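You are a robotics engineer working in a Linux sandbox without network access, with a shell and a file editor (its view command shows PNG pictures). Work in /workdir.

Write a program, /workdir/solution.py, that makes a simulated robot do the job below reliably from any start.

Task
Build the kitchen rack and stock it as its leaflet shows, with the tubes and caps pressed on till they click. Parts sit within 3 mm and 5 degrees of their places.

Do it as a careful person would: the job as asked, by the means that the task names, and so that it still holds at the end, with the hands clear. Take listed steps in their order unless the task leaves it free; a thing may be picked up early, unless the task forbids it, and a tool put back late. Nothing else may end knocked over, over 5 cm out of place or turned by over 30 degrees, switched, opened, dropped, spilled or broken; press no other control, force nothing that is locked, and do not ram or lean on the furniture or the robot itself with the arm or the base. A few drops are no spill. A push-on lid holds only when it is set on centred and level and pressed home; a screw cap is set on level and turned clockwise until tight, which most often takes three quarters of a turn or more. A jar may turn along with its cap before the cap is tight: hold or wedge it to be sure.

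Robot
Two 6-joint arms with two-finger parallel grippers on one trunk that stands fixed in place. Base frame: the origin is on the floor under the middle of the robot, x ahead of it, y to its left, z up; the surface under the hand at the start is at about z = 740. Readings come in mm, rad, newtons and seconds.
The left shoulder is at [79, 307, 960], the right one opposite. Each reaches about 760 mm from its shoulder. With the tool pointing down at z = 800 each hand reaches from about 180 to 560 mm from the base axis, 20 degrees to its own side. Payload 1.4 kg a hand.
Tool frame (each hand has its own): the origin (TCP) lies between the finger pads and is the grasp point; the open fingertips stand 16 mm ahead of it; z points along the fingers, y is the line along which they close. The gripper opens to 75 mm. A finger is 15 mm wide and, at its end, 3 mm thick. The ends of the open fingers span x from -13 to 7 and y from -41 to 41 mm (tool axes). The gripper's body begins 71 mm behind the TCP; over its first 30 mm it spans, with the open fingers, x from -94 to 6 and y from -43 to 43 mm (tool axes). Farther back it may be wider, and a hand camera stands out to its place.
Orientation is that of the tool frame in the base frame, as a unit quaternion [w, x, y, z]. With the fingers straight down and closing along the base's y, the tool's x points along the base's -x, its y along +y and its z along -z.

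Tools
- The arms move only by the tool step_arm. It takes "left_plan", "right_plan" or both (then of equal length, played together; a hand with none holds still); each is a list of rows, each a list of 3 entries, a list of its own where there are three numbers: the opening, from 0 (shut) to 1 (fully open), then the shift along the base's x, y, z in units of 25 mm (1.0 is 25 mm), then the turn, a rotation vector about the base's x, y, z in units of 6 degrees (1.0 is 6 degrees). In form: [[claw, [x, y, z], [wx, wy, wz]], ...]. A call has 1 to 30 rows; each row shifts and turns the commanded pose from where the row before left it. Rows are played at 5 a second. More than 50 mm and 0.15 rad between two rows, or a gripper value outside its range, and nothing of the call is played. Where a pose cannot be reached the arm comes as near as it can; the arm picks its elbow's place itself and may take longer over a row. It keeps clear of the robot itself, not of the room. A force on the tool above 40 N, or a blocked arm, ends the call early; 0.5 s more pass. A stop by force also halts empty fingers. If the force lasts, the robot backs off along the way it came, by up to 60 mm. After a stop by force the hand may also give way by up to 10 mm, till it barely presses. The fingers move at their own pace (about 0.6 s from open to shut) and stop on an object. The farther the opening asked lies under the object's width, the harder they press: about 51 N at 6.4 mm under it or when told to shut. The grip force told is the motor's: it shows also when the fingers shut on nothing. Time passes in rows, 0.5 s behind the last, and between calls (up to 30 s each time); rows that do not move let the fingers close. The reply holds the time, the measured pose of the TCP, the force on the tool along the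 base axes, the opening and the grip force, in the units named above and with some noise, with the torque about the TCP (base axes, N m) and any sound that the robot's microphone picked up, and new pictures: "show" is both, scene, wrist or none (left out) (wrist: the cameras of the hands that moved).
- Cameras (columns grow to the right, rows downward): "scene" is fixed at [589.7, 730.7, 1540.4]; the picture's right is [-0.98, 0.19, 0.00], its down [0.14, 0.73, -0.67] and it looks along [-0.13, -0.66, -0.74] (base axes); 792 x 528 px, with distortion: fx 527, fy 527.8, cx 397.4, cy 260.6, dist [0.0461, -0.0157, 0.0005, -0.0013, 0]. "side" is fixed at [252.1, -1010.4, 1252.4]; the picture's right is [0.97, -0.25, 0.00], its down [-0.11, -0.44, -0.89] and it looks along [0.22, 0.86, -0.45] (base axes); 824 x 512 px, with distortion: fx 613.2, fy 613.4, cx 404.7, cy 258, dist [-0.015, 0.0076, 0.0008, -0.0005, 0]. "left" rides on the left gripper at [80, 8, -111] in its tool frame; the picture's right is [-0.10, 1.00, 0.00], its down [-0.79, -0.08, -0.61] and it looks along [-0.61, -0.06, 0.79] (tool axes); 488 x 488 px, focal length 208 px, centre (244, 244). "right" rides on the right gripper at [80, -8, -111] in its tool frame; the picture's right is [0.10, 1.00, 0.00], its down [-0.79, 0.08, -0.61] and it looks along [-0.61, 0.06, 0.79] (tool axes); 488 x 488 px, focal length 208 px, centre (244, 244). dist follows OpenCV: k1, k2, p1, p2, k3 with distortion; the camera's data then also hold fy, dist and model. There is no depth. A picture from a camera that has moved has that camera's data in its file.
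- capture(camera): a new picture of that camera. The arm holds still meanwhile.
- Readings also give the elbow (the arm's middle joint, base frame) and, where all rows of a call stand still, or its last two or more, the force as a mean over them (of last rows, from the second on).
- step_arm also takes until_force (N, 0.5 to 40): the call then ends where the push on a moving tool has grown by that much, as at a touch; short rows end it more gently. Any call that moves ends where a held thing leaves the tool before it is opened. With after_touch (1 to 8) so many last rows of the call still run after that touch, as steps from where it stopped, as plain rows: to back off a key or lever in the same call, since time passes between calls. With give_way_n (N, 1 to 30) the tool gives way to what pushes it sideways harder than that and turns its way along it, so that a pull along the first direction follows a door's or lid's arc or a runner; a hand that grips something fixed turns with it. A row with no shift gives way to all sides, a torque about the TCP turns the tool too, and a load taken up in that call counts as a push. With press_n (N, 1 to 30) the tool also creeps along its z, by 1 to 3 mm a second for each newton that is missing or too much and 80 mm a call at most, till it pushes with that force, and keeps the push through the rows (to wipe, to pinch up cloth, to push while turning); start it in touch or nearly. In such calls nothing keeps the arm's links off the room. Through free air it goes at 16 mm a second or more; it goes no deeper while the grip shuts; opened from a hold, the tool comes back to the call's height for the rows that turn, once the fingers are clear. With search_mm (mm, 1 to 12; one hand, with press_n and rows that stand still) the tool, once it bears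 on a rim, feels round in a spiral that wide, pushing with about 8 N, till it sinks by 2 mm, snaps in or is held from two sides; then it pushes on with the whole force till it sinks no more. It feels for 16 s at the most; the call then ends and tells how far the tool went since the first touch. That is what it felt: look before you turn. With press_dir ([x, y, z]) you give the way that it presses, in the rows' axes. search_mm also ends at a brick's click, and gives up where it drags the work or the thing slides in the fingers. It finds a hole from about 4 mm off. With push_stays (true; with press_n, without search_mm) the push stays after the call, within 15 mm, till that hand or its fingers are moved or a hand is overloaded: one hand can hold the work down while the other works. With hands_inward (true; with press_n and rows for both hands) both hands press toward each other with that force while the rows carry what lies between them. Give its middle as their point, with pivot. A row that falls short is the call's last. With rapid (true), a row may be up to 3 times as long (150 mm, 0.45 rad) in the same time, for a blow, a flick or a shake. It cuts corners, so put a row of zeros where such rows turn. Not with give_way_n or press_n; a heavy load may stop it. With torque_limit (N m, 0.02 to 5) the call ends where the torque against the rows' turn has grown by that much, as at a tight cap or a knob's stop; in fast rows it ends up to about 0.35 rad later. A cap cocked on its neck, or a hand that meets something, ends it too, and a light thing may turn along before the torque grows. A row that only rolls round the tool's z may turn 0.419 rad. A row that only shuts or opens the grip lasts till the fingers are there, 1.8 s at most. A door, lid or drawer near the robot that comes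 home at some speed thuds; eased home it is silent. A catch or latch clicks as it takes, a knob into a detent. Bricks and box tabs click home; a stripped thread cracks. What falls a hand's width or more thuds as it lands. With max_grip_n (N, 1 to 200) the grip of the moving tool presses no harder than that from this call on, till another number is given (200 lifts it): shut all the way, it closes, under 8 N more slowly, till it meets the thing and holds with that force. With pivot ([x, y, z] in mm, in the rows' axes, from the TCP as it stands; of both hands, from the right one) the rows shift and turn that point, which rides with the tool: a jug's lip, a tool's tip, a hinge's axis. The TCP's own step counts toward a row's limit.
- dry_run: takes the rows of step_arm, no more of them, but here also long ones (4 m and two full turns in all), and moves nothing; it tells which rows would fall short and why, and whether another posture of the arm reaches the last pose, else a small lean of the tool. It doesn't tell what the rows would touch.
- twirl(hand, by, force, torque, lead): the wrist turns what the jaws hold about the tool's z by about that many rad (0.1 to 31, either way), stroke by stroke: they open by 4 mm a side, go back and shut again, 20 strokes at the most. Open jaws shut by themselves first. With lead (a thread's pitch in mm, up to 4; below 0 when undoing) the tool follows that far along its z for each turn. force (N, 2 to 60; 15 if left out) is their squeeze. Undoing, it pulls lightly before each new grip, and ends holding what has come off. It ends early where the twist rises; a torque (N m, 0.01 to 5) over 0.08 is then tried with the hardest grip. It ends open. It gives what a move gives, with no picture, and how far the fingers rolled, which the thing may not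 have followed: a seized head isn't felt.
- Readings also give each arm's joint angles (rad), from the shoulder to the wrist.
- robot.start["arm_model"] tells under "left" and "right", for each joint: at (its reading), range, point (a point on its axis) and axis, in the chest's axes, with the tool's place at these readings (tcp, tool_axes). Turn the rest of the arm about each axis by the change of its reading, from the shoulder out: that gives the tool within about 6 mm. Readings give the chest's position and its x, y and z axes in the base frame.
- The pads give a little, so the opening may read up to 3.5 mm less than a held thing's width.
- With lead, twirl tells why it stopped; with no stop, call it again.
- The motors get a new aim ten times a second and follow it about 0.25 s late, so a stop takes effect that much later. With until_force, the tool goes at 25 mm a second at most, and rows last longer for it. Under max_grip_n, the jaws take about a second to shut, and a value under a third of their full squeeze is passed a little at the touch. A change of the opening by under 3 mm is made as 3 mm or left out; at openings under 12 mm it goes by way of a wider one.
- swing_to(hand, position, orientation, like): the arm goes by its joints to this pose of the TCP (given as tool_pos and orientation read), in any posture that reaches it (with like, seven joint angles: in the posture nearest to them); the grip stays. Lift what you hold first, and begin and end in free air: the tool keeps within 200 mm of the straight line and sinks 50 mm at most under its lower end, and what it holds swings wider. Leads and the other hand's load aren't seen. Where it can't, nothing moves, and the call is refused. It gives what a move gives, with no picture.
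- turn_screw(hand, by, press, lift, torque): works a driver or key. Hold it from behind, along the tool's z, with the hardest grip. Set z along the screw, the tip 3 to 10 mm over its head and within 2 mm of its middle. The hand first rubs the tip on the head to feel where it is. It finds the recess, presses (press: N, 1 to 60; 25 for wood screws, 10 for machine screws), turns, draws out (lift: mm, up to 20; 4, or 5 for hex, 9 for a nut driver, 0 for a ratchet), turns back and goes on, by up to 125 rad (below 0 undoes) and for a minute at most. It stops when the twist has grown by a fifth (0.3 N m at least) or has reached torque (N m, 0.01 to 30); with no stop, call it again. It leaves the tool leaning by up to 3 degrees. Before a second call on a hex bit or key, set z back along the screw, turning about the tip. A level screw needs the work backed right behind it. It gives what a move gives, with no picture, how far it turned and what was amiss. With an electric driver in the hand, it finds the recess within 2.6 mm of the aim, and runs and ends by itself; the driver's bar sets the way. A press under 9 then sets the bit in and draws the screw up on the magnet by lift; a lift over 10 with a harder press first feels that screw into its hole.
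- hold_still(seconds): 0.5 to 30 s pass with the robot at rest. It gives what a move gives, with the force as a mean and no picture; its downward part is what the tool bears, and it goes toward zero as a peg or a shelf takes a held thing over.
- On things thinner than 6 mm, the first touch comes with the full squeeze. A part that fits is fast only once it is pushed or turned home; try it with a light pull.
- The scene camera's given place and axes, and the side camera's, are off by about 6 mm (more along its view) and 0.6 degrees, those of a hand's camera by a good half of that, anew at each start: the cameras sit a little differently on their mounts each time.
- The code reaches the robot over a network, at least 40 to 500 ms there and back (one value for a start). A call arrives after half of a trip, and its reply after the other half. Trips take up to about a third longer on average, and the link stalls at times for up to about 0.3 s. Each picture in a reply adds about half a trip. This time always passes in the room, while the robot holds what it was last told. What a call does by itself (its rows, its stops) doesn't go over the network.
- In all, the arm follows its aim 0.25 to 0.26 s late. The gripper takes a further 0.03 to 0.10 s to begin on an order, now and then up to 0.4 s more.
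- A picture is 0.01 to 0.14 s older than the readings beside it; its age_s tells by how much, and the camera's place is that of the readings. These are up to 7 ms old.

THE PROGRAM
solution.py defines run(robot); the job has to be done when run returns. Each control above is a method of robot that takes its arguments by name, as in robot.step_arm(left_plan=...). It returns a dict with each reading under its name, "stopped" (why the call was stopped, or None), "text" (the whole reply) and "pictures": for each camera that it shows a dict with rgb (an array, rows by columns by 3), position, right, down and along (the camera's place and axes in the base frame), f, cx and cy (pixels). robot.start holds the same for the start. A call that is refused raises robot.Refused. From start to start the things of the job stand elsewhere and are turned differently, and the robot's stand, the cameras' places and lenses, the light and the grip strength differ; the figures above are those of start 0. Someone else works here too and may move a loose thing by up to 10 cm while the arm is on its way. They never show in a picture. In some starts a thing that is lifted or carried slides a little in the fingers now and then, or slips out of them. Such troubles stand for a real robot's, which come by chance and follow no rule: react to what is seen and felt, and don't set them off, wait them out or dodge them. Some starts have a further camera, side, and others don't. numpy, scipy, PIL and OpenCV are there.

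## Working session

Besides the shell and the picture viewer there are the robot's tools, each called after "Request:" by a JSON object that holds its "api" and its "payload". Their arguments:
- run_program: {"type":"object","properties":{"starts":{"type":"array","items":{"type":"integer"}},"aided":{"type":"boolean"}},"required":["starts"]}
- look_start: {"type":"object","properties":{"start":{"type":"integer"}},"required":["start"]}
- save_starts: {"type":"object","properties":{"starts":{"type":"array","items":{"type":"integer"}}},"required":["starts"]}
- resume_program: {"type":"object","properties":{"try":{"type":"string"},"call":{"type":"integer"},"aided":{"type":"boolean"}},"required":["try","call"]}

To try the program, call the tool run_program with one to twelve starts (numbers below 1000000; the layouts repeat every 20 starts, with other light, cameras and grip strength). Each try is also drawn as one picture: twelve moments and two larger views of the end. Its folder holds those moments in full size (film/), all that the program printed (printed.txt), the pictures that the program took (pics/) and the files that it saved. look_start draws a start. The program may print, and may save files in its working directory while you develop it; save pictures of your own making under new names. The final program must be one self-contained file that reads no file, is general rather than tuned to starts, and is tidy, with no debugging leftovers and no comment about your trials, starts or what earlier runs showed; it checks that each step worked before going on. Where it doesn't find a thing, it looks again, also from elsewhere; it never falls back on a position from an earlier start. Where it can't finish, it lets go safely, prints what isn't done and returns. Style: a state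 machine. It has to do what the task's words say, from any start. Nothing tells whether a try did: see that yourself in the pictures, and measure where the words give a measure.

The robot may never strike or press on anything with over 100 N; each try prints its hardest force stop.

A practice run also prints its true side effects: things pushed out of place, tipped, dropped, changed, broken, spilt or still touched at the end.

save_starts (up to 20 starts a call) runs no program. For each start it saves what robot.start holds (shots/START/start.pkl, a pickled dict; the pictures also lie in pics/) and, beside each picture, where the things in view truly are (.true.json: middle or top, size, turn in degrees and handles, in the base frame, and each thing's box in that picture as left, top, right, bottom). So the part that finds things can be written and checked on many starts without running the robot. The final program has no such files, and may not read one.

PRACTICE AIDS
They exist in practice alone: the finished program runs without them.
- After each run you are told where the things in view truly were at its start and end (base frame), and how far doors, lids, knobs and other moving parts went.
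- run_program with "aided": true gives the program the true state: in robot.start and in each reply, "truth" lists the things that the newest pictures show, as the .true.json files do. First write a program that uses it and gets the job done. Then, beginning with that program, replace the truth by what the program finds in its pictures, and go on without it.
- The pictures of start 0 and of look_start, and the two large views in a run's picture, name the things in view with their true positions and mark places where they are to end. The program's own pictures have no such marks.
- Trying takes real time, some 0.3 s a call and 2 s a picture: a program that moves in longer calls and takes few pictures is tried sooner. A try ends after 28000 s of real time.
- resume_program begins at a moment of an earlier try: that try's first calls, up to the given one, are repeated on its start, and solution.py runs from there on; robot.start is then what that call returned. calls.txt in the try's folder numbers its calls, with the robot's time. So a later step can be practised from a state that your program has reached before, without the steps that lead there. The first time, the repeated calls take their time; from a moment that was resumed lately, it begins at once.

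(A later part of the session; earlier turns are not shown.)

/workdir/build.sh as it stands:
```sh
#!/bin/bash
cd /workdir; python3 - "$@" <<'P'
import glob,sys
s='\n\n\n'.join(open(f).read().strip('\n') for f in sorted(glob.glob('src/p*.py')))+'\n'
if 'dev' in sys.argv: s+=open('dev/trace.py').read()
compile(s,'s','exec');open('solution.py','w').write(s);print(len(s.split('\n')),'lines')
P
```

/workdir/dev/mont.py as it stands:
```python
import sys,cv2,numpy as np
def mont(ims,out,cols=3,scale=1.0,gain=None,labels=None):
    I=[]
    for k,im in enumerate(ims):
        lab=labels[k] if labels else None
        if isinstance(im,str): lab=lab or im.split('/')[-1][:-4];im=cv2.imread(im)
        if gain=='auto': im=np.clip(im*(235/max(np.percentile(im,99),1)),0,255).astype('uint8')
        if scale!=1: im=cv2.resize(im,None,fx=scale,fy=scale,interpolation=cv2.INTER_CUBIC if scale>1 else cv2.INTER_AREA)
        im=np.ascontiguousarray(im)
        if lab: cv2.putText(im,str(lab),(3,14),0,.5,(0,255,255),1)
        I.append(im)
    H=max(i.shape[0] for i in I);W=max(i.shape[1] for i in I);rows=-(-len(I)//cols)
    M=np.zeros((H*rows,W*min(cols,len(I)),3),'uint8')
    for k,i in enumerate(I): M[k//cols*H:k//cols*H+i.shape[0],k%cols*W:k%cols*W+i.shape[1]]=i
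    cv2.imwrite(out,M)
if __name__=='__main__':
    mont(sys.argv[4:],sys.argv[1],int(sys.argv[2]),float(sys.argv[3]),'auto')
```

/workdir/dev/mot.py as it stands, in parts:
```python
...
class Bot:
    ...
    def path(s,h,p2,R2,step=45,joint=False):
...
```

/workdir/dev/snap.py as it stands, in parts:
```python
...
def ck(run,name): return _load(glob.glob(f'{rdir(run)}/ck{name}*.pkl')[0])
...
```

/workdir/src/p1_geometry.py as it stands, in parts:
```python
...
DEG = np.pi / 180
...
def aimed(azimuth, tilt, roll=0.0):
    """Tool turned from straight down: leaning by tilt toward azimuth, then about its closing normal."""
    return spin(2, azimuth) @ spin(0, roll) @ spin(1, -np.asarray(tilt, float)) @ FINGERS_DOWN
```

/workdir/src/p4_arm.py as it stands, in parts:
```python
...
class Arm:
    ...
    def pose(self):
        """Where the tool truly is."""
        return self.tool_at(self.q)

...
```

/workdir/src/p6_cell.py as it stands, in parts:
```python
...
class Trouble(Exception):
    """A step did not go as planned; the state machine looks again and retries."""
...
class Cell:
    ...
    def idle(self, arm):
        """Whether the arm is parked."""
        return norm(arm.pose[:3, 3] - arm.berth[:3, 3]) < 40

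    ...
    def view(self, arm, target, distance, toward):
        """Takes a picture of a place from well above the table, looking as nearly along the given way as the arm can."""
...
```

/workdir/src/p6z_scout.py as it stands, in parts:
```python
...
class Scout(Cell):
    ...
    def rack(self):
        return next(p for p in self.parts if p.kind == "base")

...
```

```bash
cd /workdir; cat src/p8_skills.py
```

```text
# ---------------------------------------------------------------- handling the parts

BETWEEN_PADS = np.array([1, 0, 1, 0, 1, 0])
IN_HAND = np.array([1.0, 0.25, 1.0, 0.4 * DEG, 1.0 * DEG, 0.4 * DEG])
SLIDE = np.array([4.0, 0.2, 4.0, 0.5 * DEG, 5 * DEG, 0.5 * DEG])
SLIDES = [Slip(0.35 * SLIDE, 0.05), Slip(SLIDE, 0.1), *(Slip(SLIDE, 0.14, turn) for turn in (14, -14, 28, -28))]
LONG_SLIDES = [Slip(SLIDE * (2.5, 1, 2.5, 1, 1, 1), 0.2)]
MOST_SLIDE = 16 * DEG
MOST_SHIFT, MOST_TURN = 3.0, 5 * DEG
RACK_SLIPS = [Slip(spread(8, 0, 0, 5), 0.25)]
BOX_GRIP, FULL_GRIP = 14, 200
PRESS_FORCES = (9, 16, 21, 26, 30, 34, 38, 42, 46, 52, 58)


class Handler(Scout):
    """Takes, carries, fits and tows parts, and checks each time that it worked."""

    def __init__(self, robot):
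        super().__init__(robot)
        self.way_back = None

    def confirm(self, arm, part):
        """Looks whether a part and its neighbours still lie where they did, and measures them; grazing views are left out."""
        picture, kind, before = self.look(arm), part.kind, part.place
        near = [p for p in self.loose if norm(p.place - part.place) < p.shape.radius + part.shape.radius + 90
                and (p is part or unit(picture.camera.place - p.middle)[2] > 0.3)]
        seen = {p: self.review(picture, p) for p in sorted(near, key=lambda p: (p.shape.shiny, -p.shape.radius))}
        if seen[part] is False or not set(seen) <= set(self.parts) or part.kind != kind or norm(part.place - before) > 18:
            raise Trouble(f"things have moved around the {kind}")
        return seen[part]

    def holds(self, arm):
        width = GRIPS[arm.held.kind].width
        return max(width - 4.5, 1.0) < arm.opening < width + 3.5

    def take(self, move):
        """Grips a part and lifts it."""
        arm, part, grip = move.arm, move.part, GRIPS[move.part.kind].poses[move.grip]
        self.park(self.other(arm))
        self.travel(arm, moved(part.pose @ move.hold, Z * HOVER), move.opening)
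        part.loosen(lying_doubt(part.kind, part.pose, 3, 3))
        seen = self.confirm(arm, part)
        if arm.joints(moved(part.pose @ move.hold, np.outer((0, 22), Z)))[1].min() < LEAST_SLACK - 2:
            raise Trouble(f"the {part.kind} is out of reach")
        self.approach(arm, moved(part.pose @ move.hold, Z * 22))
        if not (self.confirm(arm, part) or seen):
            part.sightings = 1
            raise Trouble(f"the {part.kind} can't be made out")
        lay, tool = part.pose, part.pose @ move.hold
        self.approach(arm, tool)
        self.settle(arm, tool)
        gentle = family(part.kind) == "box"
        self.play(arm, claw=0, hold=7 if gentle else 3, max_grip_n=BOX_GRIP if gentle else FULL_GRIP)
        doubt = adjoint(inverse(arm.pose)) @ (part.jacobian() - arm.jacobian())
        self.belief.replace(part.at, adjoint(grip) @ (doubt * BETWEEN_PADS[:, None]))
        part.local, part.parent = nudge(twist_of(inverse(arm.pose) @ tool) * BETWEEN_PADS) @ inverse(grip), arm
        part.loosen(IN_HAND, grip)
        arm.held, self.way_back = part, move._replace(rest=lay, turn=frame(), release=move.opening, tray=None)
        if not self.holds(arm):
            raise Trouble(f"the grip on the {part.kind} failed")
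        self.approach(arm, moved(arm.pose, Z * HOVER), step=10)
        self.watch(move, [])

    def watch(self, move, marks):
        """Measures the held part, which may have slid, and the things that it is guided by."""
        arm, part, grip = move.arm, move.part, GRIPS[move.part.kind].poses[move.grip]
        picture = self.look(arm)
        if not self.holds(arm):
            raise Trouble(f"the {part.kind} slipped out")
        self.measure(picture, part, SLIDES + LONG_SLIDES * (not part.shape.small), grip @ shift(z=FINGERTIP / 2))
        if norm(twist_of(part.local @ grip)[3:]) > MOST_SLIDE:
            raise Trouble(f"the {part.kind} has turned in the fingers")
        return [self.measure(picture, mark, RACK_SLIPS * (mark is move.tray)) for mark in marks]

    def marks(self, move):
        """The parts of the rack that show where a move is to end."""
        if move.tray is None:
            return []
        below = [] if move.tray.parent is None else [move.tray.parent]
        return [move.tray] + below + [p for p in self.carried_by(move.tray) if p is not move.part]

    def over(self, move, height):
        """The tool's pose with the held part this far above its goal, and as far beyond it, seen from the camera, as the move asks."""
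        goal = move.goal if move.tray is None else move.tray.pose @ shift(*move.place)
        tool = goal @ move.turn @ inverse(move.part.local)
        across = unit(np.cross(tool[:3, 1], Z))
        return moved(tool, Z * height - move.beyond * across * np.sign(across @ tool[:3, :3] @ move.arm.camera.local[:3, 3]))

    def miss(self, move):
        """The way from its goal to the held part."""
        return (move.part.pose - self.over(move, 0) @ move.part.local)[:3, 3]

    def bring(self, move):
        """Carries the held part to just above its goal, and lines it up there by sight."""
        self.travel(move.arm, self.over(move, HOVER))
        self.watch(move, self.marks(move))
        if move.tray is not None:
            self.line_up(move)

    def line_up(self, move):
        """Always comes from above, in short steps, since the hand strays whenever its joints turn round."""
        arm, low = move.arm, 6 if family(move.part.kind) == "box" else 16
        for _ in range(3):
            seen = []
            for steps in (16, 10), (6, 3):
                for above in steps:
                    self.approach(arm, self.over(move, low + above))
                seen += self.watch(move, self.marks(move))
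            if not any(seen):
                self.bumped = True
                raise Trouble("the rack is not where it stood")
            if norm(self.miss(move)[:2]) < 2.5:
                break
        for above in np.linspace(1.5, 0, 5):
            self.approach(arm, self.over(move, low + above), hold=2)
            if norm(self.miss(move)[:2]) < 0.8:
                break

    def slide_in(self, move, heights, guided=-np.inf):
        """Lowers the held part by short steps till it meets something, and tells how high it then is.

        Each step is aimed anew, but from the height at which a peg or tube guides it."""
        arm, free = move.arm, move.arm.force[2]
        for height in heights:
            left = self.miss(move)[2]
            if left > height + 1.5 or height > 10:
                self.approach(arm, self.over(move, height) if left > guided else moved(arm.pose, Z * (height - left)), hold=2)
            if self.miss(move)[2] > height + (1.5 if arm.force[2] > free + 9 else 6):
                break
        return self.miss(move)[2]

    def pushing(self, arm, command, point, force):
        """The command that adds a downward force at a point of the tool."""
        return link_frames(arm.side, bearing_down(arm.side, joints_for(arm.side, command)[0], point, force))[-1]

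    def press_on(self, move):
        """Slides a tube or cap over its peg and presses harder and harder till it clicks; False if it has missed the peg.

        One that is on its peg and does not click sits askew in the fingers, and has to be taken anew."""
        arm = move.arm
        self.sounds.clear()
        left = self.slide_in(move, (14, 12, 9, 5, 2), 11)
        light = arm.command if left < 7 else arm.reading
        pushes = [self.pushing(arm, light, move.part.local[:3, 3], force) for force in PRESS_FORCES if left < 7]
        while pushes and not self.reaches(arm, pushes):
            pushes.pop()
        for force, push in zip(PRESS_FORCES, pushes):
            if self.clicked() or norm((push - arm.reading)[:3, 3]) > MOST_LEAD:
                break
            self.play(arm, blend(arm.command, push, 2), hold=2)
            left = self.miss(move)[2]
            if left < 0 and norm(self.miss(move)) > 6 + force / 2:
                self.bumped = True
                break
        self.play(arm, blend(arm.command, light, 3), hold=2)
        self.rack.loosen(spread(1.5, 0.1, 0.02, 0.7))
        home = self.clicked() or (left < 5 and self.is_fast(move))
        if pushes and not home:
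            raise Trouble(f"the {move.part.kind} does not click")
        if home and self.miss(move)[2] > 3:
            self.approach(arm, self.over(move, 0), hold=1)
        return home

    def is_fast(self, move):
        """Tries a part that gave no click with a short pull; if it is fast all the same, its tray rises with it."""
        arm, tray = move.arm, move.tray
        for _ in range(3):
            if self.miss(move)[2] < 7:
                self.approach(arm, moved(arm.pose, Z * (9 - self.miss(move)[2])), hold=2)
        picture = self.look(arm)
        self.measure(picture, move.part)
        rise = self.miss(move)[2]
        with self.belief.on_trial():
            tray.local = tray.local @ shift(z=rise)
            tray.loosen(spread(2, 1.5, 1.5, 1), shift(*move.place))
            fit = Fit(picture, tray, self.screens(tray))
            fit.accept()
            return fit.quality > 0.35 and self.miss(move)[2] < 0.42 * rise

    def clicked(self):
        return "snap" in "".join(self.sounds)

    def lower(self, move, tolerance=np.inf):
        """Lowers a tray or a box, or a small part that goes on the table, till it rests; a box is not pressed, or it would slide."""
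        if move.tray is None:
            self.approach(move.arm, self.over(move, 13))
            self.settle(move.arm, self.over(move, 13), 2.0)
            return self.slide_in(move, (8, 4, 1, -1)) < 8
        if family(move.part.kind) == "shelf":
            return self.slide_in(move, (13, 11, 8, 4, -1, -1), 9) < 5
        return self.slide_in(move, (4, 2, 0.5, 1.5)) < 5 and norm(self.miss(move)[:2]) < tolerance

    def release(self, move):
        """Lets go of the part at its goal, draws back and looks whether it is there."""
        arm, part = move.arm, move.part
        self.play(arm, claw=move.release, hold=3, max_grip_n=FULL_GRIP)
        arm.held = None
        if move.tray is None:
            part.put(move.rest, lying_doubt(part.kind, move.rest, 4, 3))
        else:
            doubt = {"box": spread(2, 0.2, 0.05, 1.5), "shelf": spread(0.7, 2, 1, 0.4)}.get(family(part.kind), spread(0.3, 0.7, 0.4, 0.01))
            part.put(shift(*move.place) @ move.turn, doubt, move.tray)
        self.approach(arm, moved(arm.pose, Z * HOVER))
        picture = self.look(arm)
        if move.tray is None:
            self.review(picture, part)
        for thing in self.marks(move) + [part] * (move.tray is not None):
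            self.measure(picture, thing, RACK_SLIPS * (thing is move.tray))

    def in_place(self, move):
        """Whether a part that was let go on the rack sits well within what the task allows."""
        miss = twist_of(inverse(shift(*move.place) @ move.turn) @ move.part.local)
        return clicks(move.part.kind) or (norm(miss[:2]) < 2.0 and abs(miss[2]) < 3 and norm(miss[3:]) < 3 * DEG)

    def shifted_boxes(self):
        """Measures the boxes under the shelves anew, from the side; returns those that have left their places."""
        misses = {p: [] for p in self.parts if p.kind in ("blue box", "pink box")}
        for azimuth, arm in itertools.product((50, 130, 90), sorted(self.arms, key=self.idle)):
            if all(len(found) > 2 or min(found, default=1) < 0.75 for found in misses.values()):
                break
            with contextlib.suppress(Trouble):
                picture = self.view(arm, self.rack.place + Z * 90, 270, aimed(-arm.side * azimuth * DEG, 60 * DEG)[:3, 2])
                for part in self.whole(self.rack):
                    if family(part.kind) != "box":
                        self.measure(picture, part, RACK_SLIPS * (part is self.rack))
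                for box, found in misses.items():
                    box.put(box.local, spread(6, 0.2, 0.05, 6), box.parent)
                    if self.measure(picture, box):
                        found.append(max(norm(box.local[:2, 3]) / MOST_SHIFT, abs(np.arcsin(box.local[1, 0])) / MOST_TURN))
        return {box for box, found in misses.items() if len(found) > 1 and np.median(found) > 1}

    def set_down(self, arm):
        """Lowers what a hand holds right where it is, and lets go."""
        lowest = apply(arm.held.pose, arm.held.shape.corners)[:, 2].min()
        self.glide(arm, moved(arm.pose, Z * (TABLE_Z - lowest)), step=6, until_force=12)
        self.play(arm, claw=arm.opening + 16, hold=3)
        arm.held = None
        self.glide(arm, moved(arm.pose, Z * HOVER))

    def free_hand(self, arm):
        """Draws a hand up and away after a trouble; what it holds goes back to where it lay."""
        self.play(arm, hold=2)
        if arm.held is not None and not self.holds(arm):
            self.lose(arm.held)
            arm.held = None
            self.play(arm, claw=max(self.way_back.release, arm.opening + 10), hold=3, max_grip_n=FULL_GRIP)
        arm.command = arm.reading
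        for _ in range(4):
            places, radii = arm.balls(arm.q, arm.opening, arm.load)
            if self.space(arm).gaps(places, radii).min() > 5 and (places[:, 2] - radii).min() > TRAVEL_FLOOR:
                break
            self.glide(arm, moved(arm.pose, Z * 35))
        if arm.held is not None:
            self.put_back(self.way_back)

    def put_back(self, move):
        """Sets the held part down where it lay, with the hand turned as it was then, however the part has slid."""
        held = move.rest @ move.hold @ move.part.local
        lay, hangs = (apply(pose, move.part.shape.corners)[:, 2].min() for pose in (move.rest, held))
        move = move._replace(goal=moved(held, Z * max(lay - hangs, 0)))
        self.travel(move.arm, self.over(move, HOVER))
        self.lower(move)
        self.release(move)

    def drag(self, tow):
        """Sets the shut fingers behind an edge of a part, slides it along and looks how far it came."""
        arm, part = tow.arm, tow.part
        self.park(self.other(arm))
        self.travel(arm, moved(part.pose @ tow.hook, Z * 30), 0)
        part.loosen(lying_doubt(part.kind, part.pose, 3, 3))
        self.confirm(arm, part)
        self.approach(arm, moved(part.pose @ tow.hook, Z * 10))
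        self.confirm(arm, part)
        self.approach(arm, part.pose @ tow.hook, hold=1)
        start, count = arm.command, int(norm(tow.way) / 6) + 1
        way = tow.way + unit(tow.way) * 6
        rows = [self.pushing(arm, moved(start, way * k / count), FINGERTIP_POINT, 2) for k in range(count + 1)]
        if self.play(arm, rows, hold=1)["stopped"]:
            self.glide(arm, moved(arm.pose, Z * HOVER))
        else:
            self.play(arm, [moved(start, way - unit(way) * 4 + Z * up) for up in (5, 20, HOVER)])
        found = self.relocate(self.look(arm), part, part, [*tow.swept[::-2], part.pose], lying_doubt(part.kind, part.pose, 10, 6))
        if self.carried_by(part):
            self.find_rack()
        else:
            part.sightings = 1 + found
```

```bash
cd /workdir; cat src/p6_cell.py; cat dev/trace.py; cat dev/resume.txt
```

```text
# ---------------------------------------------------------------- moving and looking

class Trouble(Exception):
    """A step did not go as planned; the state machine looks again and retries."""


# A way in which a thing may have moved: the doubt that it adds, by how much it must better a fit, and a turn about y in degrees.
Slip = collections.namedtuple("Slip", "doubt price turn", defaults=[0])


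def least_quality(kind):
    """Tubes mirror the table, so that some of their edges never show; the fingers show all of theirs."""
    return {"tube": 0.45, "fingers": 0.68}.get(family(kind), 0.5)


def rows_of(arm, commands, hold=0):
    """Commanded poses as rows of steps that are short enough, followed by rows that stand still."""
    poses = [arm.command]
    for pose in commands:
        way = twist_of(inverse(poses[-1]) @ pose)
        poses += list(blend(poses[-1], pose, int(max(norm(way[:3]) / 48, norm(way[3:]) / 0.145)) + 1))
    poses += poses[-1:] * hold
    return [[arm.claw, ((b - a)[:3, 3] / 25).tolist(), (twist_of(b @ inverse(a))[3:] / (6 * DEG)).tolist()]
            for a, b in zip(poses, poses[1:])]


class Cell:
    """The robot with all it knows of the table."""

    def __init__(self, robot):
        self.robot, self.belief, self.rng = robot, Belief(), np.random.default_rng(0)
        self.arms = [Arm(self.belief, name, robot.start) for name in ("left", "right")]
        self.parts, self.sounds, self.to_unseen, self.unsafe, self.bumped = [], [], None, [], False
        self.table_colours = {arm.name: Picture(robot.start["pictures"][arm.name], arm.camera, USUAL_TABLE).true_table_colour(arm.fingers)
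                              for arm in self.arms}

    def other(self, arm):
        return self.arms[arm is self.arms[0]]

    def carried_by(self, tray):
        return [p for p in self.parts if p.parent is tray]

    def whole(self, part):
        """The part with all that it carries."""
        return [part] + [each for p in self.carried_by(part) for each in self.whole(p)]

    def solids(self, without=()):
        return [(p.shape, p.pose) for p in self.parts if p not in without]

    def space(self, arm=None, without=(), more=()):
        """Obstacles; those for a moving arm include the other one as it stands."""
        load = self.whole(arm.held) if arm and arm.held else []
        solids = self.solids([*without, *load]) + [*more, *self.unsafe, (ROBOT_STAND, frame())]
        other = arm and self.other(arm)
        return Space(solids, other and other.balls(other.q, other.opening), self.to_unseen)

    def play(self, arm, commands=(), claw=None, hold=0, show="none", **options):
        """Sends commanded poses to an arm, and takes in the readings."""
        arm.claw = arm.claw if claw is None else float(np.clip(claw / FULL_OPENING, 0, 1))
        rows = rows_of(arm, commands, hold)
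        for first in range(0, len(rows), 30):
            last = first + 30 >= len(rows)
            reply = self.robot.step_arm(**{arm.name + "_plan": rows[first:first + 30]}, show=show if last else "none", **options)
            for each in self.arms:
                each.read(reply)
            self.sounds.append(str(reply.get("heard", "")))
            if reply["stopped"] or f"{arm.name} hand out of reach" in reply["text"]:
                arm.command, self.bumped = arm.reading, self.bumped or "force" in str(reply["stopped"])
                if arm.held is not None and "left the tool" in reply["text"]:
                    raise Trouble(f"the {arm.held.kind} slipped out")
                return reply
        arm.command = [arm.command, *commands][-1]
        return reply

    def reaches(self, arm, commands):
        return "fall short" not in self.robot.dry_run(**{arm.name + "_plan": rows_of(arm, commands)})["text"]

    def glide(self, arm, pose, step=15.0, **options):
        """A straight move; the command keeps the lead that it has on the soft joints."""
        goal = arm.reading_for(pose)
        goal = frame(goal[:3, :3] @ arm.reading[:3, :3].T @ arm.command[:3, :3], (goal - arm.reading + arm.command)[:3, 3])
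        way = twist_of(inverse(arm.command) @ goal)
        swing = joint_distance(*joints_for(arm.side, np.array([arm.command, goal]))[0])
        n = int(max(norm(way[:3]), 200 * norm(way[3:]), swing / 3) / step) + 1
        ends = np.r_[8 * np.arange(1, n), 8 * n - np.array([3, 1, 0] if n > 1 else [0])] - 1
        return self.play(arm, blend(arm.command, goal, 8 * n)[ends], **options)

    def approach(self, arm, pose, **options):
        if self.glide(arm, pose, **options)["stopped"]:
            raise Trouble(f"the {arm.name} hand met something")

    def settle(self, arm, pose, tolerance=1.0, tries=4):
        """Small corrections, until the hand is at the pose; one that makes it bear on something is taken back."""
        free = arm.force[2]
        for _ in range(tries):
            miss, before = twist_of(inverse(arm.pose) @ pose), arm.command
            if np.hypot(norm(miss[:3]), 50 * norm(miss[3:])) < tolerance:
                break
            self.approach(arm, pose, hold=1)
            if arm.force[2] > free + 14:
                self.play(arm, [before], hold=1)
                break

    def travel(self, arm, pose, claw=None):
        """A long move by a free way; the fingers go to a new opening where they have room for it."""
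        widest = max(arm.opening, claw or 0)
        for room in (32, 32, 24, 24, 17, 17, 11):
            route = find_route(arm, arm.joints(pose)[0], self.space(arm), room, widest, self.rng)
            if route is not None:
                break
        else:
            raise Trouble(f"no free way for the {arm.name} arm")
        path = np.vstack([arm.q] + [joint_path(a, b, 2)[1:] for a, b in zip(route, route[1:])])
        tools = link_frames(arm.side, path)[-1]
        turn = norm(np.diff(tools[:, :3, :3], axis=0).reshape(-1, 9)) / 2 ** 0.5
        way = np.cumsum(np.r_[0, np.maximum(norm(np.diff(tools[:, :3, 3], axis=0)), turn * 340)])
        top, stops = min(38.0 if arm.held is None else 28.0, 1.2 * room), [way[-1]]
        while stops[-1] > 0:
            stops.append(stops[-1] - min(top, 4 + 0.7 * (way[-1] - stops[-1]), 10 + 0.5 * stops[-1]))
        rows = np.unique(np.searchsorted(way, stops))
        legs = [(rows, None)]
        if claw is not None and abs(claw - arm.claw * FULL_OPENING) > 1:
            space = self.space(arm)
            room = np.min([space.gaps(*arm.balls(path[rows], w), within=20).min(1) for w in (0, widest / 2, widest)], 0)
            at = room.argmax()
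            legs = [(rows[:at + 1], None), (np.r_[rows[at], rows[at], rows[at:]], claw)]
        arm.command = arm.reading
        if any(self.play(arm, tools[leg], opening)["stopped"] for leg, opening in legs) or norm((arm.pose - pose)[:3, 3]) > 40:
            raise Trouble(f"the {arm.name} arm was stopped on its way")

    def picture(self, reply, camera):
        return Picture(reply["pictures"][camera.kind], camera, self.table_colours[camera.kind])

    def screens(self, thing):
        """Whatever may hide the thing."""
        others = [p for p in self.parts if norm(p.place - thing.place) < 420] + [arm.fingers for arm in self.arms]
        return [(p.shape, p.pose) for p in others if p is not thing]

    def fit(self, picture, thing, slips=(), axes=np.eye(4)):
        """Fits a thing to a picture; where that goes badly and a slip explains it, the slip is taken as real.

        What is on the rack slips with the whole rack."""
        least, whole = least_quality(thing.kind), thing
        while isinstance(whole.parent, Thing):
            whole = whole.parent
        fit = Fit(picture, thing, self.screens(thing))
        best = fit.quality - 0.03 * fit.surprise - (fit.surprise > 6)
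        before = kept = whole.local, self.belief.P[whole.at, whole.at].copy()
        for slip in slips if fit.count > 0 and (fit.quality < least + 0.15 or fit.surprise > 3.5) else ():
            whole.local = whole.local @ axes @ spin(1, slip.turn * DEG) @ inverse(axes)
            whole.loosen(slip.doubt, axes)
            other = Fit(picture, thing, self.screens(thing))
            worth = other.quality - slip.price - 0.07 * max(other.surprise - 2.3, 0)
            well_seen = other.count > max(12, thing.shape.radius / 3 * (whole.parent is None))
            if well_seen and other.quality > least + 0.1 and worth > best and other.surprise < 6:
                fit, best, kept = other, worth, (whole.local, self.belief.P[whole.at, whole.at].copy())
            whole.local, self.belief.P[whole.at, whole.at] = before
        whole.local, self.belief.P[whole.at, whole.at] = kept
        fit.good = fit.quality > least and fit.surprise < 6
        return fit

    def measure(self, picture, thing, slips=(), axes=np.eye(4)):
        """Takes in a thing's fit to a picture if it is good."""
        fit = self.fit(picture, thing, slips, axes)
        if fit.good:
            fit.accept()
        return fit.good

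    def look(self, arm, hold=2):
        return self.picture(self.play(arm, hold=hold, show="wrist"), arm.camera)

    def idle(self, arm):
        """Whether the arm is parked."""
        return norm(arm.pose[:3, 3] - arm.berth[:3, 3]) < 40

    def park(self, arm):
        """Takes an arm up and out of the other's way."""
        if not self.idle(arm):
            self.travel(arm, arm.berth)

    def view(self, arm, target, distance, toward):
        """Takes a picture of a place from well above the table, looking as nearly along the given way as the arm can."""
        azimuth, tilt, roll = np.mgrid[0:360:30, 0:61:10, 0:360:30].reshape(3, -1) * DEG
        sight = frame(p=target) @ aimed(azimuth, tilt) @ spin(2, roll)
        tools = sight @ shift(z=-distance) @ spin(0, -22 * DEG) @ inverse(arm.camera.local)
        q, slack = arm.joints(tools)
        cost = angle_between(sight[:, :3, 2], toward) / DEG + joint_distance(q, arm.q) / 40 + 12 * np.abs(q[:, 5])
        order = [i for i in np.argsort(cost) if slack[i] > 15 and tools[i, 2, 3] > TABLE_Z + 120][:150]
        if order:
            self.park(self.other(arm))
            places, radii = arm.balls(q[order], FULL_OPENING, arm.load)
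            free = (self.space(arm).gaps(places, radii) > 25).all(1) & (places[..., 2] - radii > TABLE_Z + 95).all(1)
            if free.any():
                self.travel(arm, tools[order[free.argmax()]], FULL_OPENING if arm.held is None else None)
                return self.look(arm)
        raise Trouble(f"the {arm.name} arm can't look there")


# ================= DEV TRACE
import sys,os,pickle,time,traceback,io
np.set_printoptions(precision=1,suppress=True,linewidth=220)
_NAME={'base':'rack base','beige shelf':'rack shelf','orange shelf':'rack shelf','cap':'corner cap','blue box':'food bag box','pink box':'glove box','yellow box':'baking paper box'}
class _Spy:
    def __init__(s,r): s.r=r;s.start=s.last=r.start;s.Refused=r.Refused;s.n=0;s.npic=0
    def __getattr__(s,k):
        f=getattr(s.r,k)
        def g(**kw):
            s.n+=1;r=f(**kw)
            if k=='dry_run':
                if 'fall short' in r['text']: print(f'   ?? #{s.n} dry',r['text'][:200])
                return r
            s.last=r
            x=' / '.join(l for l in r['text'].split('\n') if not l.startswith(('left_','right_','chest','t:','left joints','right joints','truth','heard','stops so far')) and l.strip())[:300]
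            if x: print(f'   ?? #{s.n}',x)
            if r.get('stopped') or r.get('heard'): print(f'   !! #{s.n} t{r["t"]}',r.get('stopped') or '',r.get('heard') or '')
            return r
        return g
def _truth(c,t):
    mid=apply(t.pose,t.shape.middle[None])[0]
    T=[x for x in c.robot.last.get('truth',[]) if x['name']==_NAME.get(t.kind,t.kind)]
    x=min(T,key=lambda x:norm(np.array(x['centre'])-mid),default=None)
    if x is None or norm(x['centre']-mid)>120: return ''
    return f"T{(x['centre']-mid).round().astype(int)}"+(f"y{(x['yaw']-heading(t.pose[:3,0])/DEG+90)%180-90:.0f}" if t.shape.radius>60 else '')+f"t{x['tilt']}/{np.degrees(np.arccos(np.clip(t.pose[2,2],-1,1))):.0f}"
_CALLS=[]
_S=dict(fits=[],pic=None,c=None)
def _flush():
    pic,F,c=_S['pic'],_S['fits'],_S['c']
    if pic is None: return
    rgb=pic.rgb;im=cv2.resize(np.clip((rgb[...,::-1]/max(np.percentile(rgb,99),1))**.8*240,0,255).astype('uint8'),None,fx=2,fy=2,interpolation=cv2.INTER_CUBIC)
    for f in F:
        if not len(f.outline.points): continue
        uv=f.outline.pixels(f.pose);met=getattr(f,'met',np.zeros(len(uv)))
        if len(met)!=len(uv): met=np.zeros(len(uv))
        for u,b,m in zip(uv,f.outline.border,met): cv2.circle(im,tuple(np.int32(np.clip((u+.5)*2-.5,-99,2000)*16)),15,((0,255,0) if b else (255,255,0)) if m>.4 else (0,0,255),-1,cv2.LINE_AA,4)
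    cv2.imwrite(f'v{pic.n:04d}.jpg',im,[cv2.IMWRITE_JPEG_QUALITY,85])
    txt=[f"{f.kind[:8]}{'' if f.acc else ' NO'} q{f.quality:.2f} n{f.count:.0f} s{f.surprise:.1f}{getattr(f,'v','')} {f.step[:3]}{np.degrees(f.step[3:])} {f.tr}" for f in F if f.count and f.kind!='probe']
    if _S.get('state') in('look_around','find_parts'): txt=[t.split(' [')[0] for t in txt if ' NO' in t]
    print(f'  look #{pic.n} {pic.camera.kind[0]}',' | '.join(txt));_S['pic']=None;_S['fits']=[]
def _patch():
    fi,fa,pi,pl=Fit.__init__,Fit.accept,Cell.picture,Cell.play
    def init(s,picture,thing,*a,**k):
        fi(s,picture,thing,*a,**k);s.acc=False;s.kind=thing.kind;s.tr=_truth(_S['c'],thing) if _S['c'] and thing.kind in SHAPES else ''
        if picture is _S['pic'] and thing.kind!='probe': _S['fits'].append(s)
    def acc(s):
        fa(s);s.acc=True;s.tr=_truth(_S['c'],s.thing) if _S['c'] and s.thing.kind in SHAPES else ''
    def pic(s,reply,camera):
        _flush()
        with open(f's{s.robot.n:04d}.pkl','wb') as o: _P(o).dump((s,camera,{k:v for k,v in reply.items() if k!='pictures'},{k:v for k,v in reply['pictures'][camera.kind].items() if k!='rgb'},cv2.imencode('.png',reply['pictures'][camera.kind]['rgb'])[1],getattr(_S.get('job'),'move',None)))
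        p=pi(s,reply,camera);p.n=s.robot.n;_S.update(pic=p,c=s);return p
    def play(s,arm,commands=(),*a,**k):
        _flush();c0,q0=arm.command,arm.q;r=pl(s,arm,commands,*a,**k)
        _CALLS.append((s.robot.n,_S.get('state'),arm.side,c0,arm.command,q0,arm.q,arm.force,np.array(r[arm.name+'_torque']),arm.held and arm.held.kind,len(commands),k.get('hold',0),bool(r['stopped']),arm.pose))
        if _S.get('state') in('fit','tow') or 'claw' in k:
            m=_S['job'].move;miss=''
            if arm.held is not None and hasattr(m,'turn'):
                G=s.over(m,0)@m.part.local;miss=f'miss {(m.part.pose-G)[:3,3]} {np.degrees(twist_of(m.part.pose@inverse(G))[3:])}'
            print(f"    #{s.robot.n} t{r['t']} {miss} lead {(arm.command-arm.reading)[:3,3]} F{arm.force} w{arm.opening} g{r[arm.name+'_grasp_force']}")
        return r
    Fit.__init__,Fit.accept,Cell.picture,Cell.play=init,acc,pic,play
    ju=Colours.judge
    def judge(s,pose):
        v=ju(s,pose)
        if _S['fits'] and _S['fits'][-1].outline.shape is s.shape and not hasattr(_S['fits'][-1],'v'): _S['fits'][-1].v=f' f{v.filled:.2f} v{v.in_view:.2f}'
        return v
    Colours.judge=judge
    st=Job.step
    def step(s,state):
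        _flush();_S.update(state=state.__name__,job=s,c=s.cell);R=s.robot
        if state.__name__ in('choose','take','bring','fit','tow','find_parts','recover','finish','release','check'): _save(s,state.__name__,f'ck{R.n:04d}_{state.__name__}.pkl')
        m=s.move;d=''
        if state.__name__=='take':
            P=m.part.pose@m.hold;Q=m.goal@m.turn@GRIPS[m.part.kind].poses[m.grip]
            d=f"{m.part.kind} {m.arm.name} cost {m.cost:.1f} from {m.part.place} to {m.goal[:3,3]} {m.tray.kind if m.tray else 'table'} grip {m.grip} at {GRIPS[m.part.kind].points[m.grip]} open {m.opening}/{m.release} z {P[:3,2].round(2).tolist()} -> z {Q[:3,2].round(2).tolist()} x {Q[:3,0].round(2).tolist()} slack {m.arm.joints(P)[1]:.0f} {m.arm.joints(Q)[1]:.0f}"
        if state.__name__=='tow': d=f"{m.part.kind} {m.arm.name} {m.part.place} way {m.way} z {(m.part.pose@m.hook)[:3,2].round(2).tolist()}"
        print(f"== #{R.n} t{R.last['t']} {state.__name__} {d}")
        r=st(s,state);_flush();return r
    Job.step=step
def _deaf():
    if not _DEAF: return
    po,cl,isf=Handler.press_on,Handler.clicked,Handler.is_fast;n=collections.Counter();full=PRESS_FORCES
    def press_on(s,move):
        global PRESS_FORCES
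        n[move.part.kind]+=1;k=n[move.part.kind];s.deaf=k in(1,4);PRESS_FORCES=(5,) if k==2 else full
        r=po(s,move);print('  DEAFTEST',move.part.kind,k,'heard',cl(s),'says',r);return r
    Handler.press_on=press_on;Handler.clicked=lambda s:cl(s) and not s.deaf
_DEAF=False
class _P(pickle.Pickler):
    def persistent_id(s,o):
        if isinstance(o,_Spy): return 'robot'
        if isinstance(o,Shape):
            for k,v in SHAPES.items():
                if v is o: return 'S'+k
        if isinstance(o,type) and globals().get(o.__name__) is o and o.__module__==Job.__module__: return 'C'+o.__name__
def _save(job,state,f):
    with open(f,'wb') as o: _P(o).dump((job,state,job.cell.robot.n))
def _load(f,robot):
    class U(pickle.Unpickler):
        def persistent_load(s,p): return robot if p=='robot' else SHAPES[p[1:]] if p[0]=='S' else globals()[p[1:]]
    return U(open(f,'rb')).load()
def run(robot):
    out=sys.stdout;sys.stdout=open('log.txt','w',buffering=1);R=_Spy(robot);_patch();_deaf();t0=time.process_time()
    try:
        if robot.start['t']>1:
            job,state,R.n=_load(open('/workdir/dev/resume.txt').read().strip(),R)
            for a in job.cell.arms: a.read(robot.start)
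            job.__dict__.setdefault('checks',0);job.plan.__dict__.setdefault('shifted',set())
            state=getattr(job,state)
            while state is not None: state=job.step(state)
        else: Job(R).run()
    except BaseException: traceback.print_exc(file=sys.stdout)
    pickle.dump(_CALLS,open('joints.pkl','wb'));_flush();print('END t',R.last['t'],'calls',R.n,'cpu',round(time.process_time()-t0))
    L=open('log.txt').read().split('\n');print('\n'.join([l[:150] for l in L if l and l[0] not in ' ='][-8:]),file=out)
/workdir/runs/036_start81/ck0462_choose.pkl
```

```bash
cd /workdir; ls runs/039_start114/ck07*; echo /workdir/runs/039_start114/ck0716_choose.pkl > dev/resume.txt; ./build.sh dev; for r in 030 031 032 033; do rm -f runs/${r}_start*/s[0-9]*.pkl runs/${r}_start*/ck*.pkl runs/${r}_start*/v[0-9]*.jpg; done; df -h . | tail -1
```

```text
runs/039_start114/ck0701_bring.pkl
runs/039_start114/ck0710_fit.pkl
runs/039_start114/ck0713_release.pkl
runs/039_start114/ck0716_choose.pkl
runs/039_start114/ck0716_finish.pkl
2743 lines
/dev/vda        252G   19G   64G  23% /
```

Request:
{"api": "resume_program", "payload": {"try": "039_start114", "call": 716, "aided": true}}

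```text
start 114: the program ran to its end; ended at 1359 s after 1 calls; force stops 0; side effects: none; picture: runs/045_start114/film.png
truly, at the start (base frame, mm): rack base middle [551.0, -40.0, 757.0], turned -90.0 degrees; rack shelf middle [656.0, 301.0, 762.0], turned -90.0 degrees; rack shelf middle [623.0, -365.0, 762.0], turned -96.0 degrees; food bag box middle [352.0, 428.0, 765.0], turned -6.0 degrees; glove box middle [398.0, -142.0, 758.0], turned 72.0 degrees; baking paper box middle [712.0, -98.0, 760.0], turned -87.0 degrees; long tube middle [289.0, 230.0, 751.0], turned 146.0 degrees; short tube middle [629.0, -195.0, 751.0], turned -179.0 degrees; corner cap middle [448.0, 120.0, 750.0], turned 93.0 degrees; long tube middle [383.0, 12.0, 751.0], turned -119.0 degrees; short tube middle [466.0, -362.0, 751.0], turned 103.0 degrees; corner cap middle [422.0, 277.0, 750.0], turned -103.0 degrees; long tube middle [416.0, 191.0, 751.0], turned 148.0 degrees; short tube middle [466.0, -282.0, 751.0], turned 136.0 degrees; corner cap middle [716.0, 86.0, 750.0], turned -67.0 degrees; long tube middle [530.0, 201.0, 751.0], turned 174.0 degrees
truly, at the end (base frame, mm): rack base middle [359.0, -63.0, 757.0], turned -102.0 degrees; rack shelf middle [359.0, -63.0, 856.0], turned -102.0 degrees; rack shelf middle [360.0, -63.0, 934.0], turned -102.0 degrees; food bag box middle [356.0, -63.0, 772.0], turned -100.0 degrees; glove box middle [367.0, -62.0, 868.0], turned 73.0 degrees; baking paper box middle [361.0, -62.0, 948.0], turned -103.0 degrees; long tube middle [285.0, -145.0, 804.0], turned 45.0 degrees; short tube middle [324.0, 43.0, 894.0], turned -81.0 degrees; corner cap middle [395.0, -169.0, 953.0], turned 130.0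 degrees; short tube middle [285.0, -145.0, 894.0], turned -78.0 degrees; corner cap middle [324.0, 42.0, 953.0], turned -103.0 degrees; long tube middle [394.0, -168.0, 804.0], turned -102.0 degrees; short tube middle [434.0, 20.0, 894.0], turned -67.0 degrees; corner cap middle [285.0, -146.0, 953.0], turned -173.0 degrees; long tube middle [325.0, 43.0, 804.0], turned 78.0 degrees; short tube middle [394.0, -168.0, 894.0], turned -101.0 degrees
The rack is built and stocked.
END t 1358.6 calls 717 cpu 0
```

```bash
cd /workdir; cut -c1-300 runs/045_start114/log.txt | head -30; tail -8 runs/039_start114/log.txt | cut -c1-300; tail -3 runs/039_start114/calls.txt | cut -c1-200
```

```text
== #716 t1352.3 choose 
== #716 t1352.3 check 
== #717 t1358.6 finish 
The rack is built and stocked.
END t 1358.6 calls 717 cpu 0
    #713 t1347.2 miss [-0.3 -0.2 -0.1] [ 0.1 -0.  -0.2] lead [ 2.1  0.8 -3.8] F[2.  0.4 3.4] w54.7 g14.4
== #713 t1347.2 release 
    #714 t1348.8 miss [0.3 0.1 0.2] [ 0.2 -0.2 -0.2] lead [ 1.8  0.3 -4.1] F[-0.7 -0.3  0.6] w74.6 g0.1
  look #716 r orange s q0.62 n42 s3.3 [-1.3 -1.2 -1.1][ 0.1  0.6 -0.3] T[ 9  7 -2]y1t0/0 | orange s NO q0.60 n44 s2.2 [-4.7 -1.3 -1.2][ 0.1  0.4 -0.4] T[ 9  7 -2]y1t0/0 | cap q0.70 n14 s2.3 [-0.5 -0.3 -1.3][-0.3 -0.2  0. ] T[ 7  5 -1]t0/0 | cap q0.90 n7 s5.2 [ 0.4 -1.3  1.6][-0.1  0.2  0.2] T[11  9 
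== #716 t1351.7 choose 
== #716 t1351.7 finish 
The rack is built and stocked.
END t 1358.1 calls 717 cpu 92
715 1350.6 s step_arm
716 1351.7 s step_arm
717 1358.1 s step_arm
```

```bash
cd /workdir/dev; cat snap.py; cat ../src/p4_arm.py | sed -n 1,99p; grep -n "def aimed" -A8 ../src/p1_geometry.py
```

```text
from core import *
import core,types
class _Dummy: pass
def _load(f):
    class U(pickle.Unpickler):
        def persistent_load(s,p): return None if p=='robot' else SHAPES[p[1:]] if p[0]=='S' else getattr(core,p[1:])
    return U(open(f,'rb')).load()
def rdir(run): return '/workdir/runs/'+run.replace('_','_start')
@functools.cache
def colours(run):
    o={}
    for n in snaps(run)[1::-1]:
        c,p=snap(run,n,dict(left=USUAL_TABLE,right=USUAL_TABLE));o[p.camera.kind]=p.true_table_colour(p.camera.parent.fingers)
    return o
def snap(run,n,tc=None):
    c,cam,reply,data,png,move=_load(f'{rdir(run)}/s{n:04d}.pkl');data['rgb']=cv2.imdecode(png,1);reply['pictures']={cam.kind:data}
    c.reply,c.move=reply,move;upgrade(c)
    if tc or int(run[:3])<30: c.table_colours=tc or colours(run)
    return c,c.picture(reply,cam)
def upgrade(c):
    if not hasattr(c,'unsafe'):
        c.unsafe=[];c.lost={}
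        if not hasattr(c.belief,'things'): c.belief.things=[*c.parts,c.probe]+[t for a in c.arms for t in (a.fingers,a.camera)]
        for p in c.parts:
            if not hasattr(p,'evidence'): p.evidence=-3 if p.kind=='short tube' else 3
def snaps(run): return sorted(int(f[-8:-4]) for f in glob.glob(rdir(run)+'/s[0-9]*.pkl'))
def ck(run,name): return _load(glob.glob(f'{rdir(run)}/ck{name}*.pkl')[0])
COL={'base':(60,160,60),'beige shelf':(170,200,210),'orange shelf':(40,130,240),'cap':(0,120,0),'blue box':(220,120,40),'pink box':(200,120,240),'yellow box':(0,210,230),'long tube':(60,60,60),'short tube':(140,140,140)}
def topmap(c,s='',sc=2.5):
    W,H=int(1600/sc),int(950/sc);im=np.full((H,W,3),255,'uint8');px=lambda p:np.int32(np.c_[(800-p[:,1])/sc,(1000-p[:,0])/sc])
    if getattr(c,'to_edge',None) is not None:
        G=TABLE_GRID.reshape(-1,3)
        for u,e,f in zip(px(G),c.to_edge.ravel(),c.to_unseen.ravel()):
            if e==0: cv2.circle(im,tuple(map(int,u)),2,(170,170,255) if f<0 else (225,225,225),-1)
    for t in c.parts: cv2.fillConvexPoly(im,cv2.convexHull(px(apply(t.pose,t.shape.corners))),COL[t.kind])
    for y in (300,-300): cv2.circle(im,tuple(map(int,px(np.array([[60,y,0]]))[0])),int(600/sc),(200,200,200),1)
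    cv2.putText(im,str(s),(5,20),0,.6,(0,0,0));cv2.rectangle(im,(0,0),(W-1,H-1),(0,0,0));return im
def start_of(run):
    import json
    o,_=snap(run,0);pics={}
    for k in('left','right'):
        d=json.load(open(f'{rdir(run)}/pics/000_{k}.json'));d['rgb']=cv2.imread(f'{rdir(run)}/pics/000_{k}.png')[...,::-1];pics[k]=d
    class R: start=dict(o.reply,pictures=pics)
    return R
# ---------------------------------------------------------------- arms

def camera_mount(side):
    """Where a hand's camera is meant to sit, in the tool's axes."""
    right, along = np.array([-0.0977 * side, 0.9952, 0]), np.array([-0.61, -0.0597 * side, 0.7902])
    return frame(Rotation.from_matrix(np.c_[right, np.cross(along, right), along]).as_matrix(), (80.6, 8 * side, -110.6))


class Arm:
    """One arm: its readings, its command, and the model of how the true pose departs from them."""

    REST = spread(0.9, 0.9, 0.3, 0.3)

    def __init__(self, belief, name, readings):
        self.belief, self.name, self.side = belief, name, 1 if name == "left" else -1
        self.offsets = belief.add(np.array([1, 1, 1, 2, 2, 2]) * DEG, np.array([0, 0.4, 0, 0, 0, 0]) * DEG)
        self.waves = belief.add(np.full(12, 0.5 * DEG))
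        self.backlash = belief.add(np.full(6, 0.08 * DEG), 0.08 * DEG)
        self.footing = belief.add(spread(6, 4, 0.6, 0.3), np.array([0, 0, 0, 0, -0.6 * DEG, 0]))
        self.rest = belief.add(self.REST)
        self.berth = shift(280, 520 * self.side, 1030) @ aimed(45 * DEG * self.side, 15 * DEG)
        self.q, self.lag, self.held, self.opening = None, np.zeros(6), None, -1
        self.fingers = Thing(belief, "fingers", None, frame(), spread(0.1, 0.1, 0.05, 0.05), self)
        self.read(readings)
        self.command, self.claw = self.reading, min(1.0, self.opening / FULL_OPENING)
        self.camera = Thing(belief, name, None, camera_mount(self.side), spread(2.5, 3.5, 0.4, 0.4), self)

    def read(self, readings):
        w, x, y, z = readings[self.name + "_orientation"]
        self.reading = frame(Rotation.from_quat([x, y, z, w]).as_matrix(), readings[self.name + "_tool_pos"])
        self.force = np.array(readings.get(self.name + "_mean force", readings[self.name + "_ft_force"]), float)
        opening = readings[self.name + "_gripper_width"]
        if abs(opening - self.opening) > 0.25:
            self.opening, self.fingers.shape = opening, hand_shape(opening)
        q = joints_for(self.side, self.reading)[0]
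        if self.q is not None and np.abs(q - self.q).max() > 0.0015:
            self.lag = np.clip(self.lag + (q - self.q) / (0.15 * DEG), -1, 1)
            keep = np.exp(-norm(q - self.q) / 0.8 - 0.04)
            belief = self.belief
            belief.x[self.rest] *= keep
            belief.P[self.rest] *= keep
            belief.P[:, self.rest] *= keep
            belief.loosen(self.rest, self.REST * np.sqrt(1 - keep ** 2))
        self.q = q

    def joint_errors(self, q):
        x = self.belief.x
        return x[self.offsets] + x[self.waves][:6] * np.sin(q) + x[self.waves][6:] * np.cos(q) - x[self.backlash] * self.lag

    @property
    def foot(self):
        origin = shift(60, 300 * self.side, 920)
        return origin @ nudge(self.belief.x[self.footing]) @ inverse(origin)

    @property
    def links(self):
        return [self.foot @ T for T in link_frames(self.side, self.q + self.joint_errors(self.q))]

    @property
    def pose(self):
        """Where the tool truly is."""
        return self.tool_at(self.q)

    def tool_at(self, q):
        return self.foot @ link_frames(self.side, q + self.joint_errors(q))[-1] @ nudge(self.belief.x[self.rest])

    def jacobian(self):
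        belief, signs = self.belief, (-self.side, 1, 1, 1, self.side, self.side)
        axes = np.array([s * adjoint(T)[:, 3 + k] for T, k, s in zip(self.links, (2, 1, 1, 1, 0, 2), signs)]).T
        J = belief.columns(self.offsets, axes)
        J[:, self.waves] = np.c_[axes * np.sin(self.q), axes * np.cos(self.q)]
        J[:, self.backlash] = -axes * self.lag
        J[:, self.footing] = adjoint(shift(60, 300 * self.side, 920))
        J[:, self.rest] = adjoint(self.pose)
        return J

    def joints(self, tool):
        """Joint readings at which the tool truly has these poses, and the slack left there."""
        q, slack = joints_for(self.side, inverse(self.foot) @ tool @ inverse(nudge(self.belief.x[self.rest])))
        q = q - self.joint_errors(q - self.joint_errors(q))
        return q, np.minimum(slack, joint_slack(q))

    def reading_for(self, tool):
        return link_frames(self.side, self.joints(tool)[0])[-1]

    def balls(self, q, opening, load=None):
        """Places and radii of balls that fill the hand, the forearm and a load (shape, pose in the hand)."""
        hand = hand_balls(self.side, opening)
        if load is not None:
            hand = np.vstack([hand, np.c_[apply(load[1], load[0].balls[:, :3]), load[0].balls[:, 3]]])
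        links = link_frames(self.side, q + self.joint_errors(q))
        places = [apply(self.tool_at(q), hand[:, :3]), apply(links[2], FOREARM_BALLS[:, :3]), apply(links[3], WRIST_BALLS[:, :3])]
        return np.concatenate(places, -2), np.r_[hand[:, 3], FOREARM_BALLS[:, 3], WRIST_BALLS[:, 3]]

    @property
    def load(self):
        return None if self.held is None else (self.held.shape, self.held.local)


159:def aimed(azimuth, tilt, roll=0.0):
160-    """Tool turned from straight down: leaning by tilt toward azimuth, then about its closing normal."""
161-    return spin(2, azimuth) @ spin(0, roll) @ spin(1, -np.asarray(tilt, float)) @ FINGERS_DOWN
162-
163-
```

```bash
cd /workdir/dev; cat core.py | head -20; cat > /tmp/t1.py <<'E'
import sys; sys.path.insert(0,'/workdir/dev')
from snap import *
job,state,n=ck('039_114','0716_choose')
c=job.cell
print([(p.kind,p.parent and getattr(p.parent,'kind',None)) for p in c.parts])
print([c.idle(a) for a in c.arms], c.rack.place)
def fake_travel(arm,pose,claw=None): print('travel',arm.name,pose[:3,3],pose[:3,2], 'cam',(pose@arm.camera.local)[:3,3]); 
c.travel=fake_travel
def look(arm): raise Trouble('looked')
c.look=look
for az in (50,130,90):
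  for arm in c.arms:
    try: c.view(arm, c.rack.place + Z * 90, 270, aimed(-arm.side * az * DEG, 60 * DEG)[:3, 2])
    except Trouble as t: print(az,arm.name,t)
E
OMP_NUM_THREADS=1 python3 /tmp/t1.py
```

```text
import glob
for _f in sorted(glob.glob('/workdir/src/p*.py')):
    exec(compile(open(_f).read(),_f,'exec'),globals())
import pickle,sys
sys.path.insert(0,'/workdir/dev')
from mont import mont
np.set_printoptions(precision=2,suppress=True,linewidth=170)
def bright(rgb): return np.clip((rgb[...,::-1]/max(np.percentile(rgb,99),1))**.8*240,0,255).astype('uint8')
def draw(pic,fits,sc=3,crop=True,pad=12):
    im=cv2.resize(bright(pic.rgb),None,fx=sc,fy=sc,interpolation=cv2.INTER_CUBIC);U=[]
    for F in fits:
        if not len(F.outline.points): continue
        uv=F.outline.pixels(F.pose);U.append(uv);met=getattr(F,'met',np.zeros(len(uv)))
        if len(met)!=len(uv): met=np.zeros(len(uv))
        for u,b,m in zip(uv,F.outline.border,met): cv2.circle(im,tuple(np.int32(((u+.5)*sc-.5)*16)),15,((0,255,0) if b else (255,255,0)) if m>.4 else (0,0,255),-1,cv2.LINE_AA,4)
    if crop and U:
        U=np.vstack(U);a=np.int32(np.maximum(U.min(0)-pad,0)*sc);b=np.int32((U.max(0)+pad)*sc);im=im[a[1]:b[1],a[0]:b[0]]
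    return np.ascontiguousarray(im)
[('blue box', 'base'), ('cap', 'orange shelf'), ('cap', 'orange shelf'), ('long tube', 'base'), ('long tube', 'base'), ('long tube', 'base'), ('cap', 'orange shelf'), ('base', None), ('yellow box', 'orange shelf'), ('beige shelf', 'base'), ('long tube', 'base'), ('pink box', 'beige shelf'), ('short tube', 'beige shelf'), ('orange shelf', 'beige shelf'), ('cap', 'orange shelf'), ('short tube', 'beige shelf'), ('short tube', 'beige shelf'), ('short tube', 'beige shelf')]
[np.True_, np.False_] [349.86 -69.85 742.72]
travel right [ 280. -520. 1030.] [ 0.18 -0.18 -0.97] cam [ 201.95 -452.23 1113.13]
50 left the left arm can't look there
50 right the right arm can't look there
travel right [ 280. -520. 1030.] [ 0.18 -0.18 -0.97] cam [ 201.95 -452.23 1113.13]
130 left the left arm can't look there
130 right the right arm can't look there
travel right [ 280. -520. 1030.] [ 0.18 -0.18 -0.97] cam [ 201.95 -452.23 1113.13]
90 left the left arm can't look there
90 right the right arm can't look there
```

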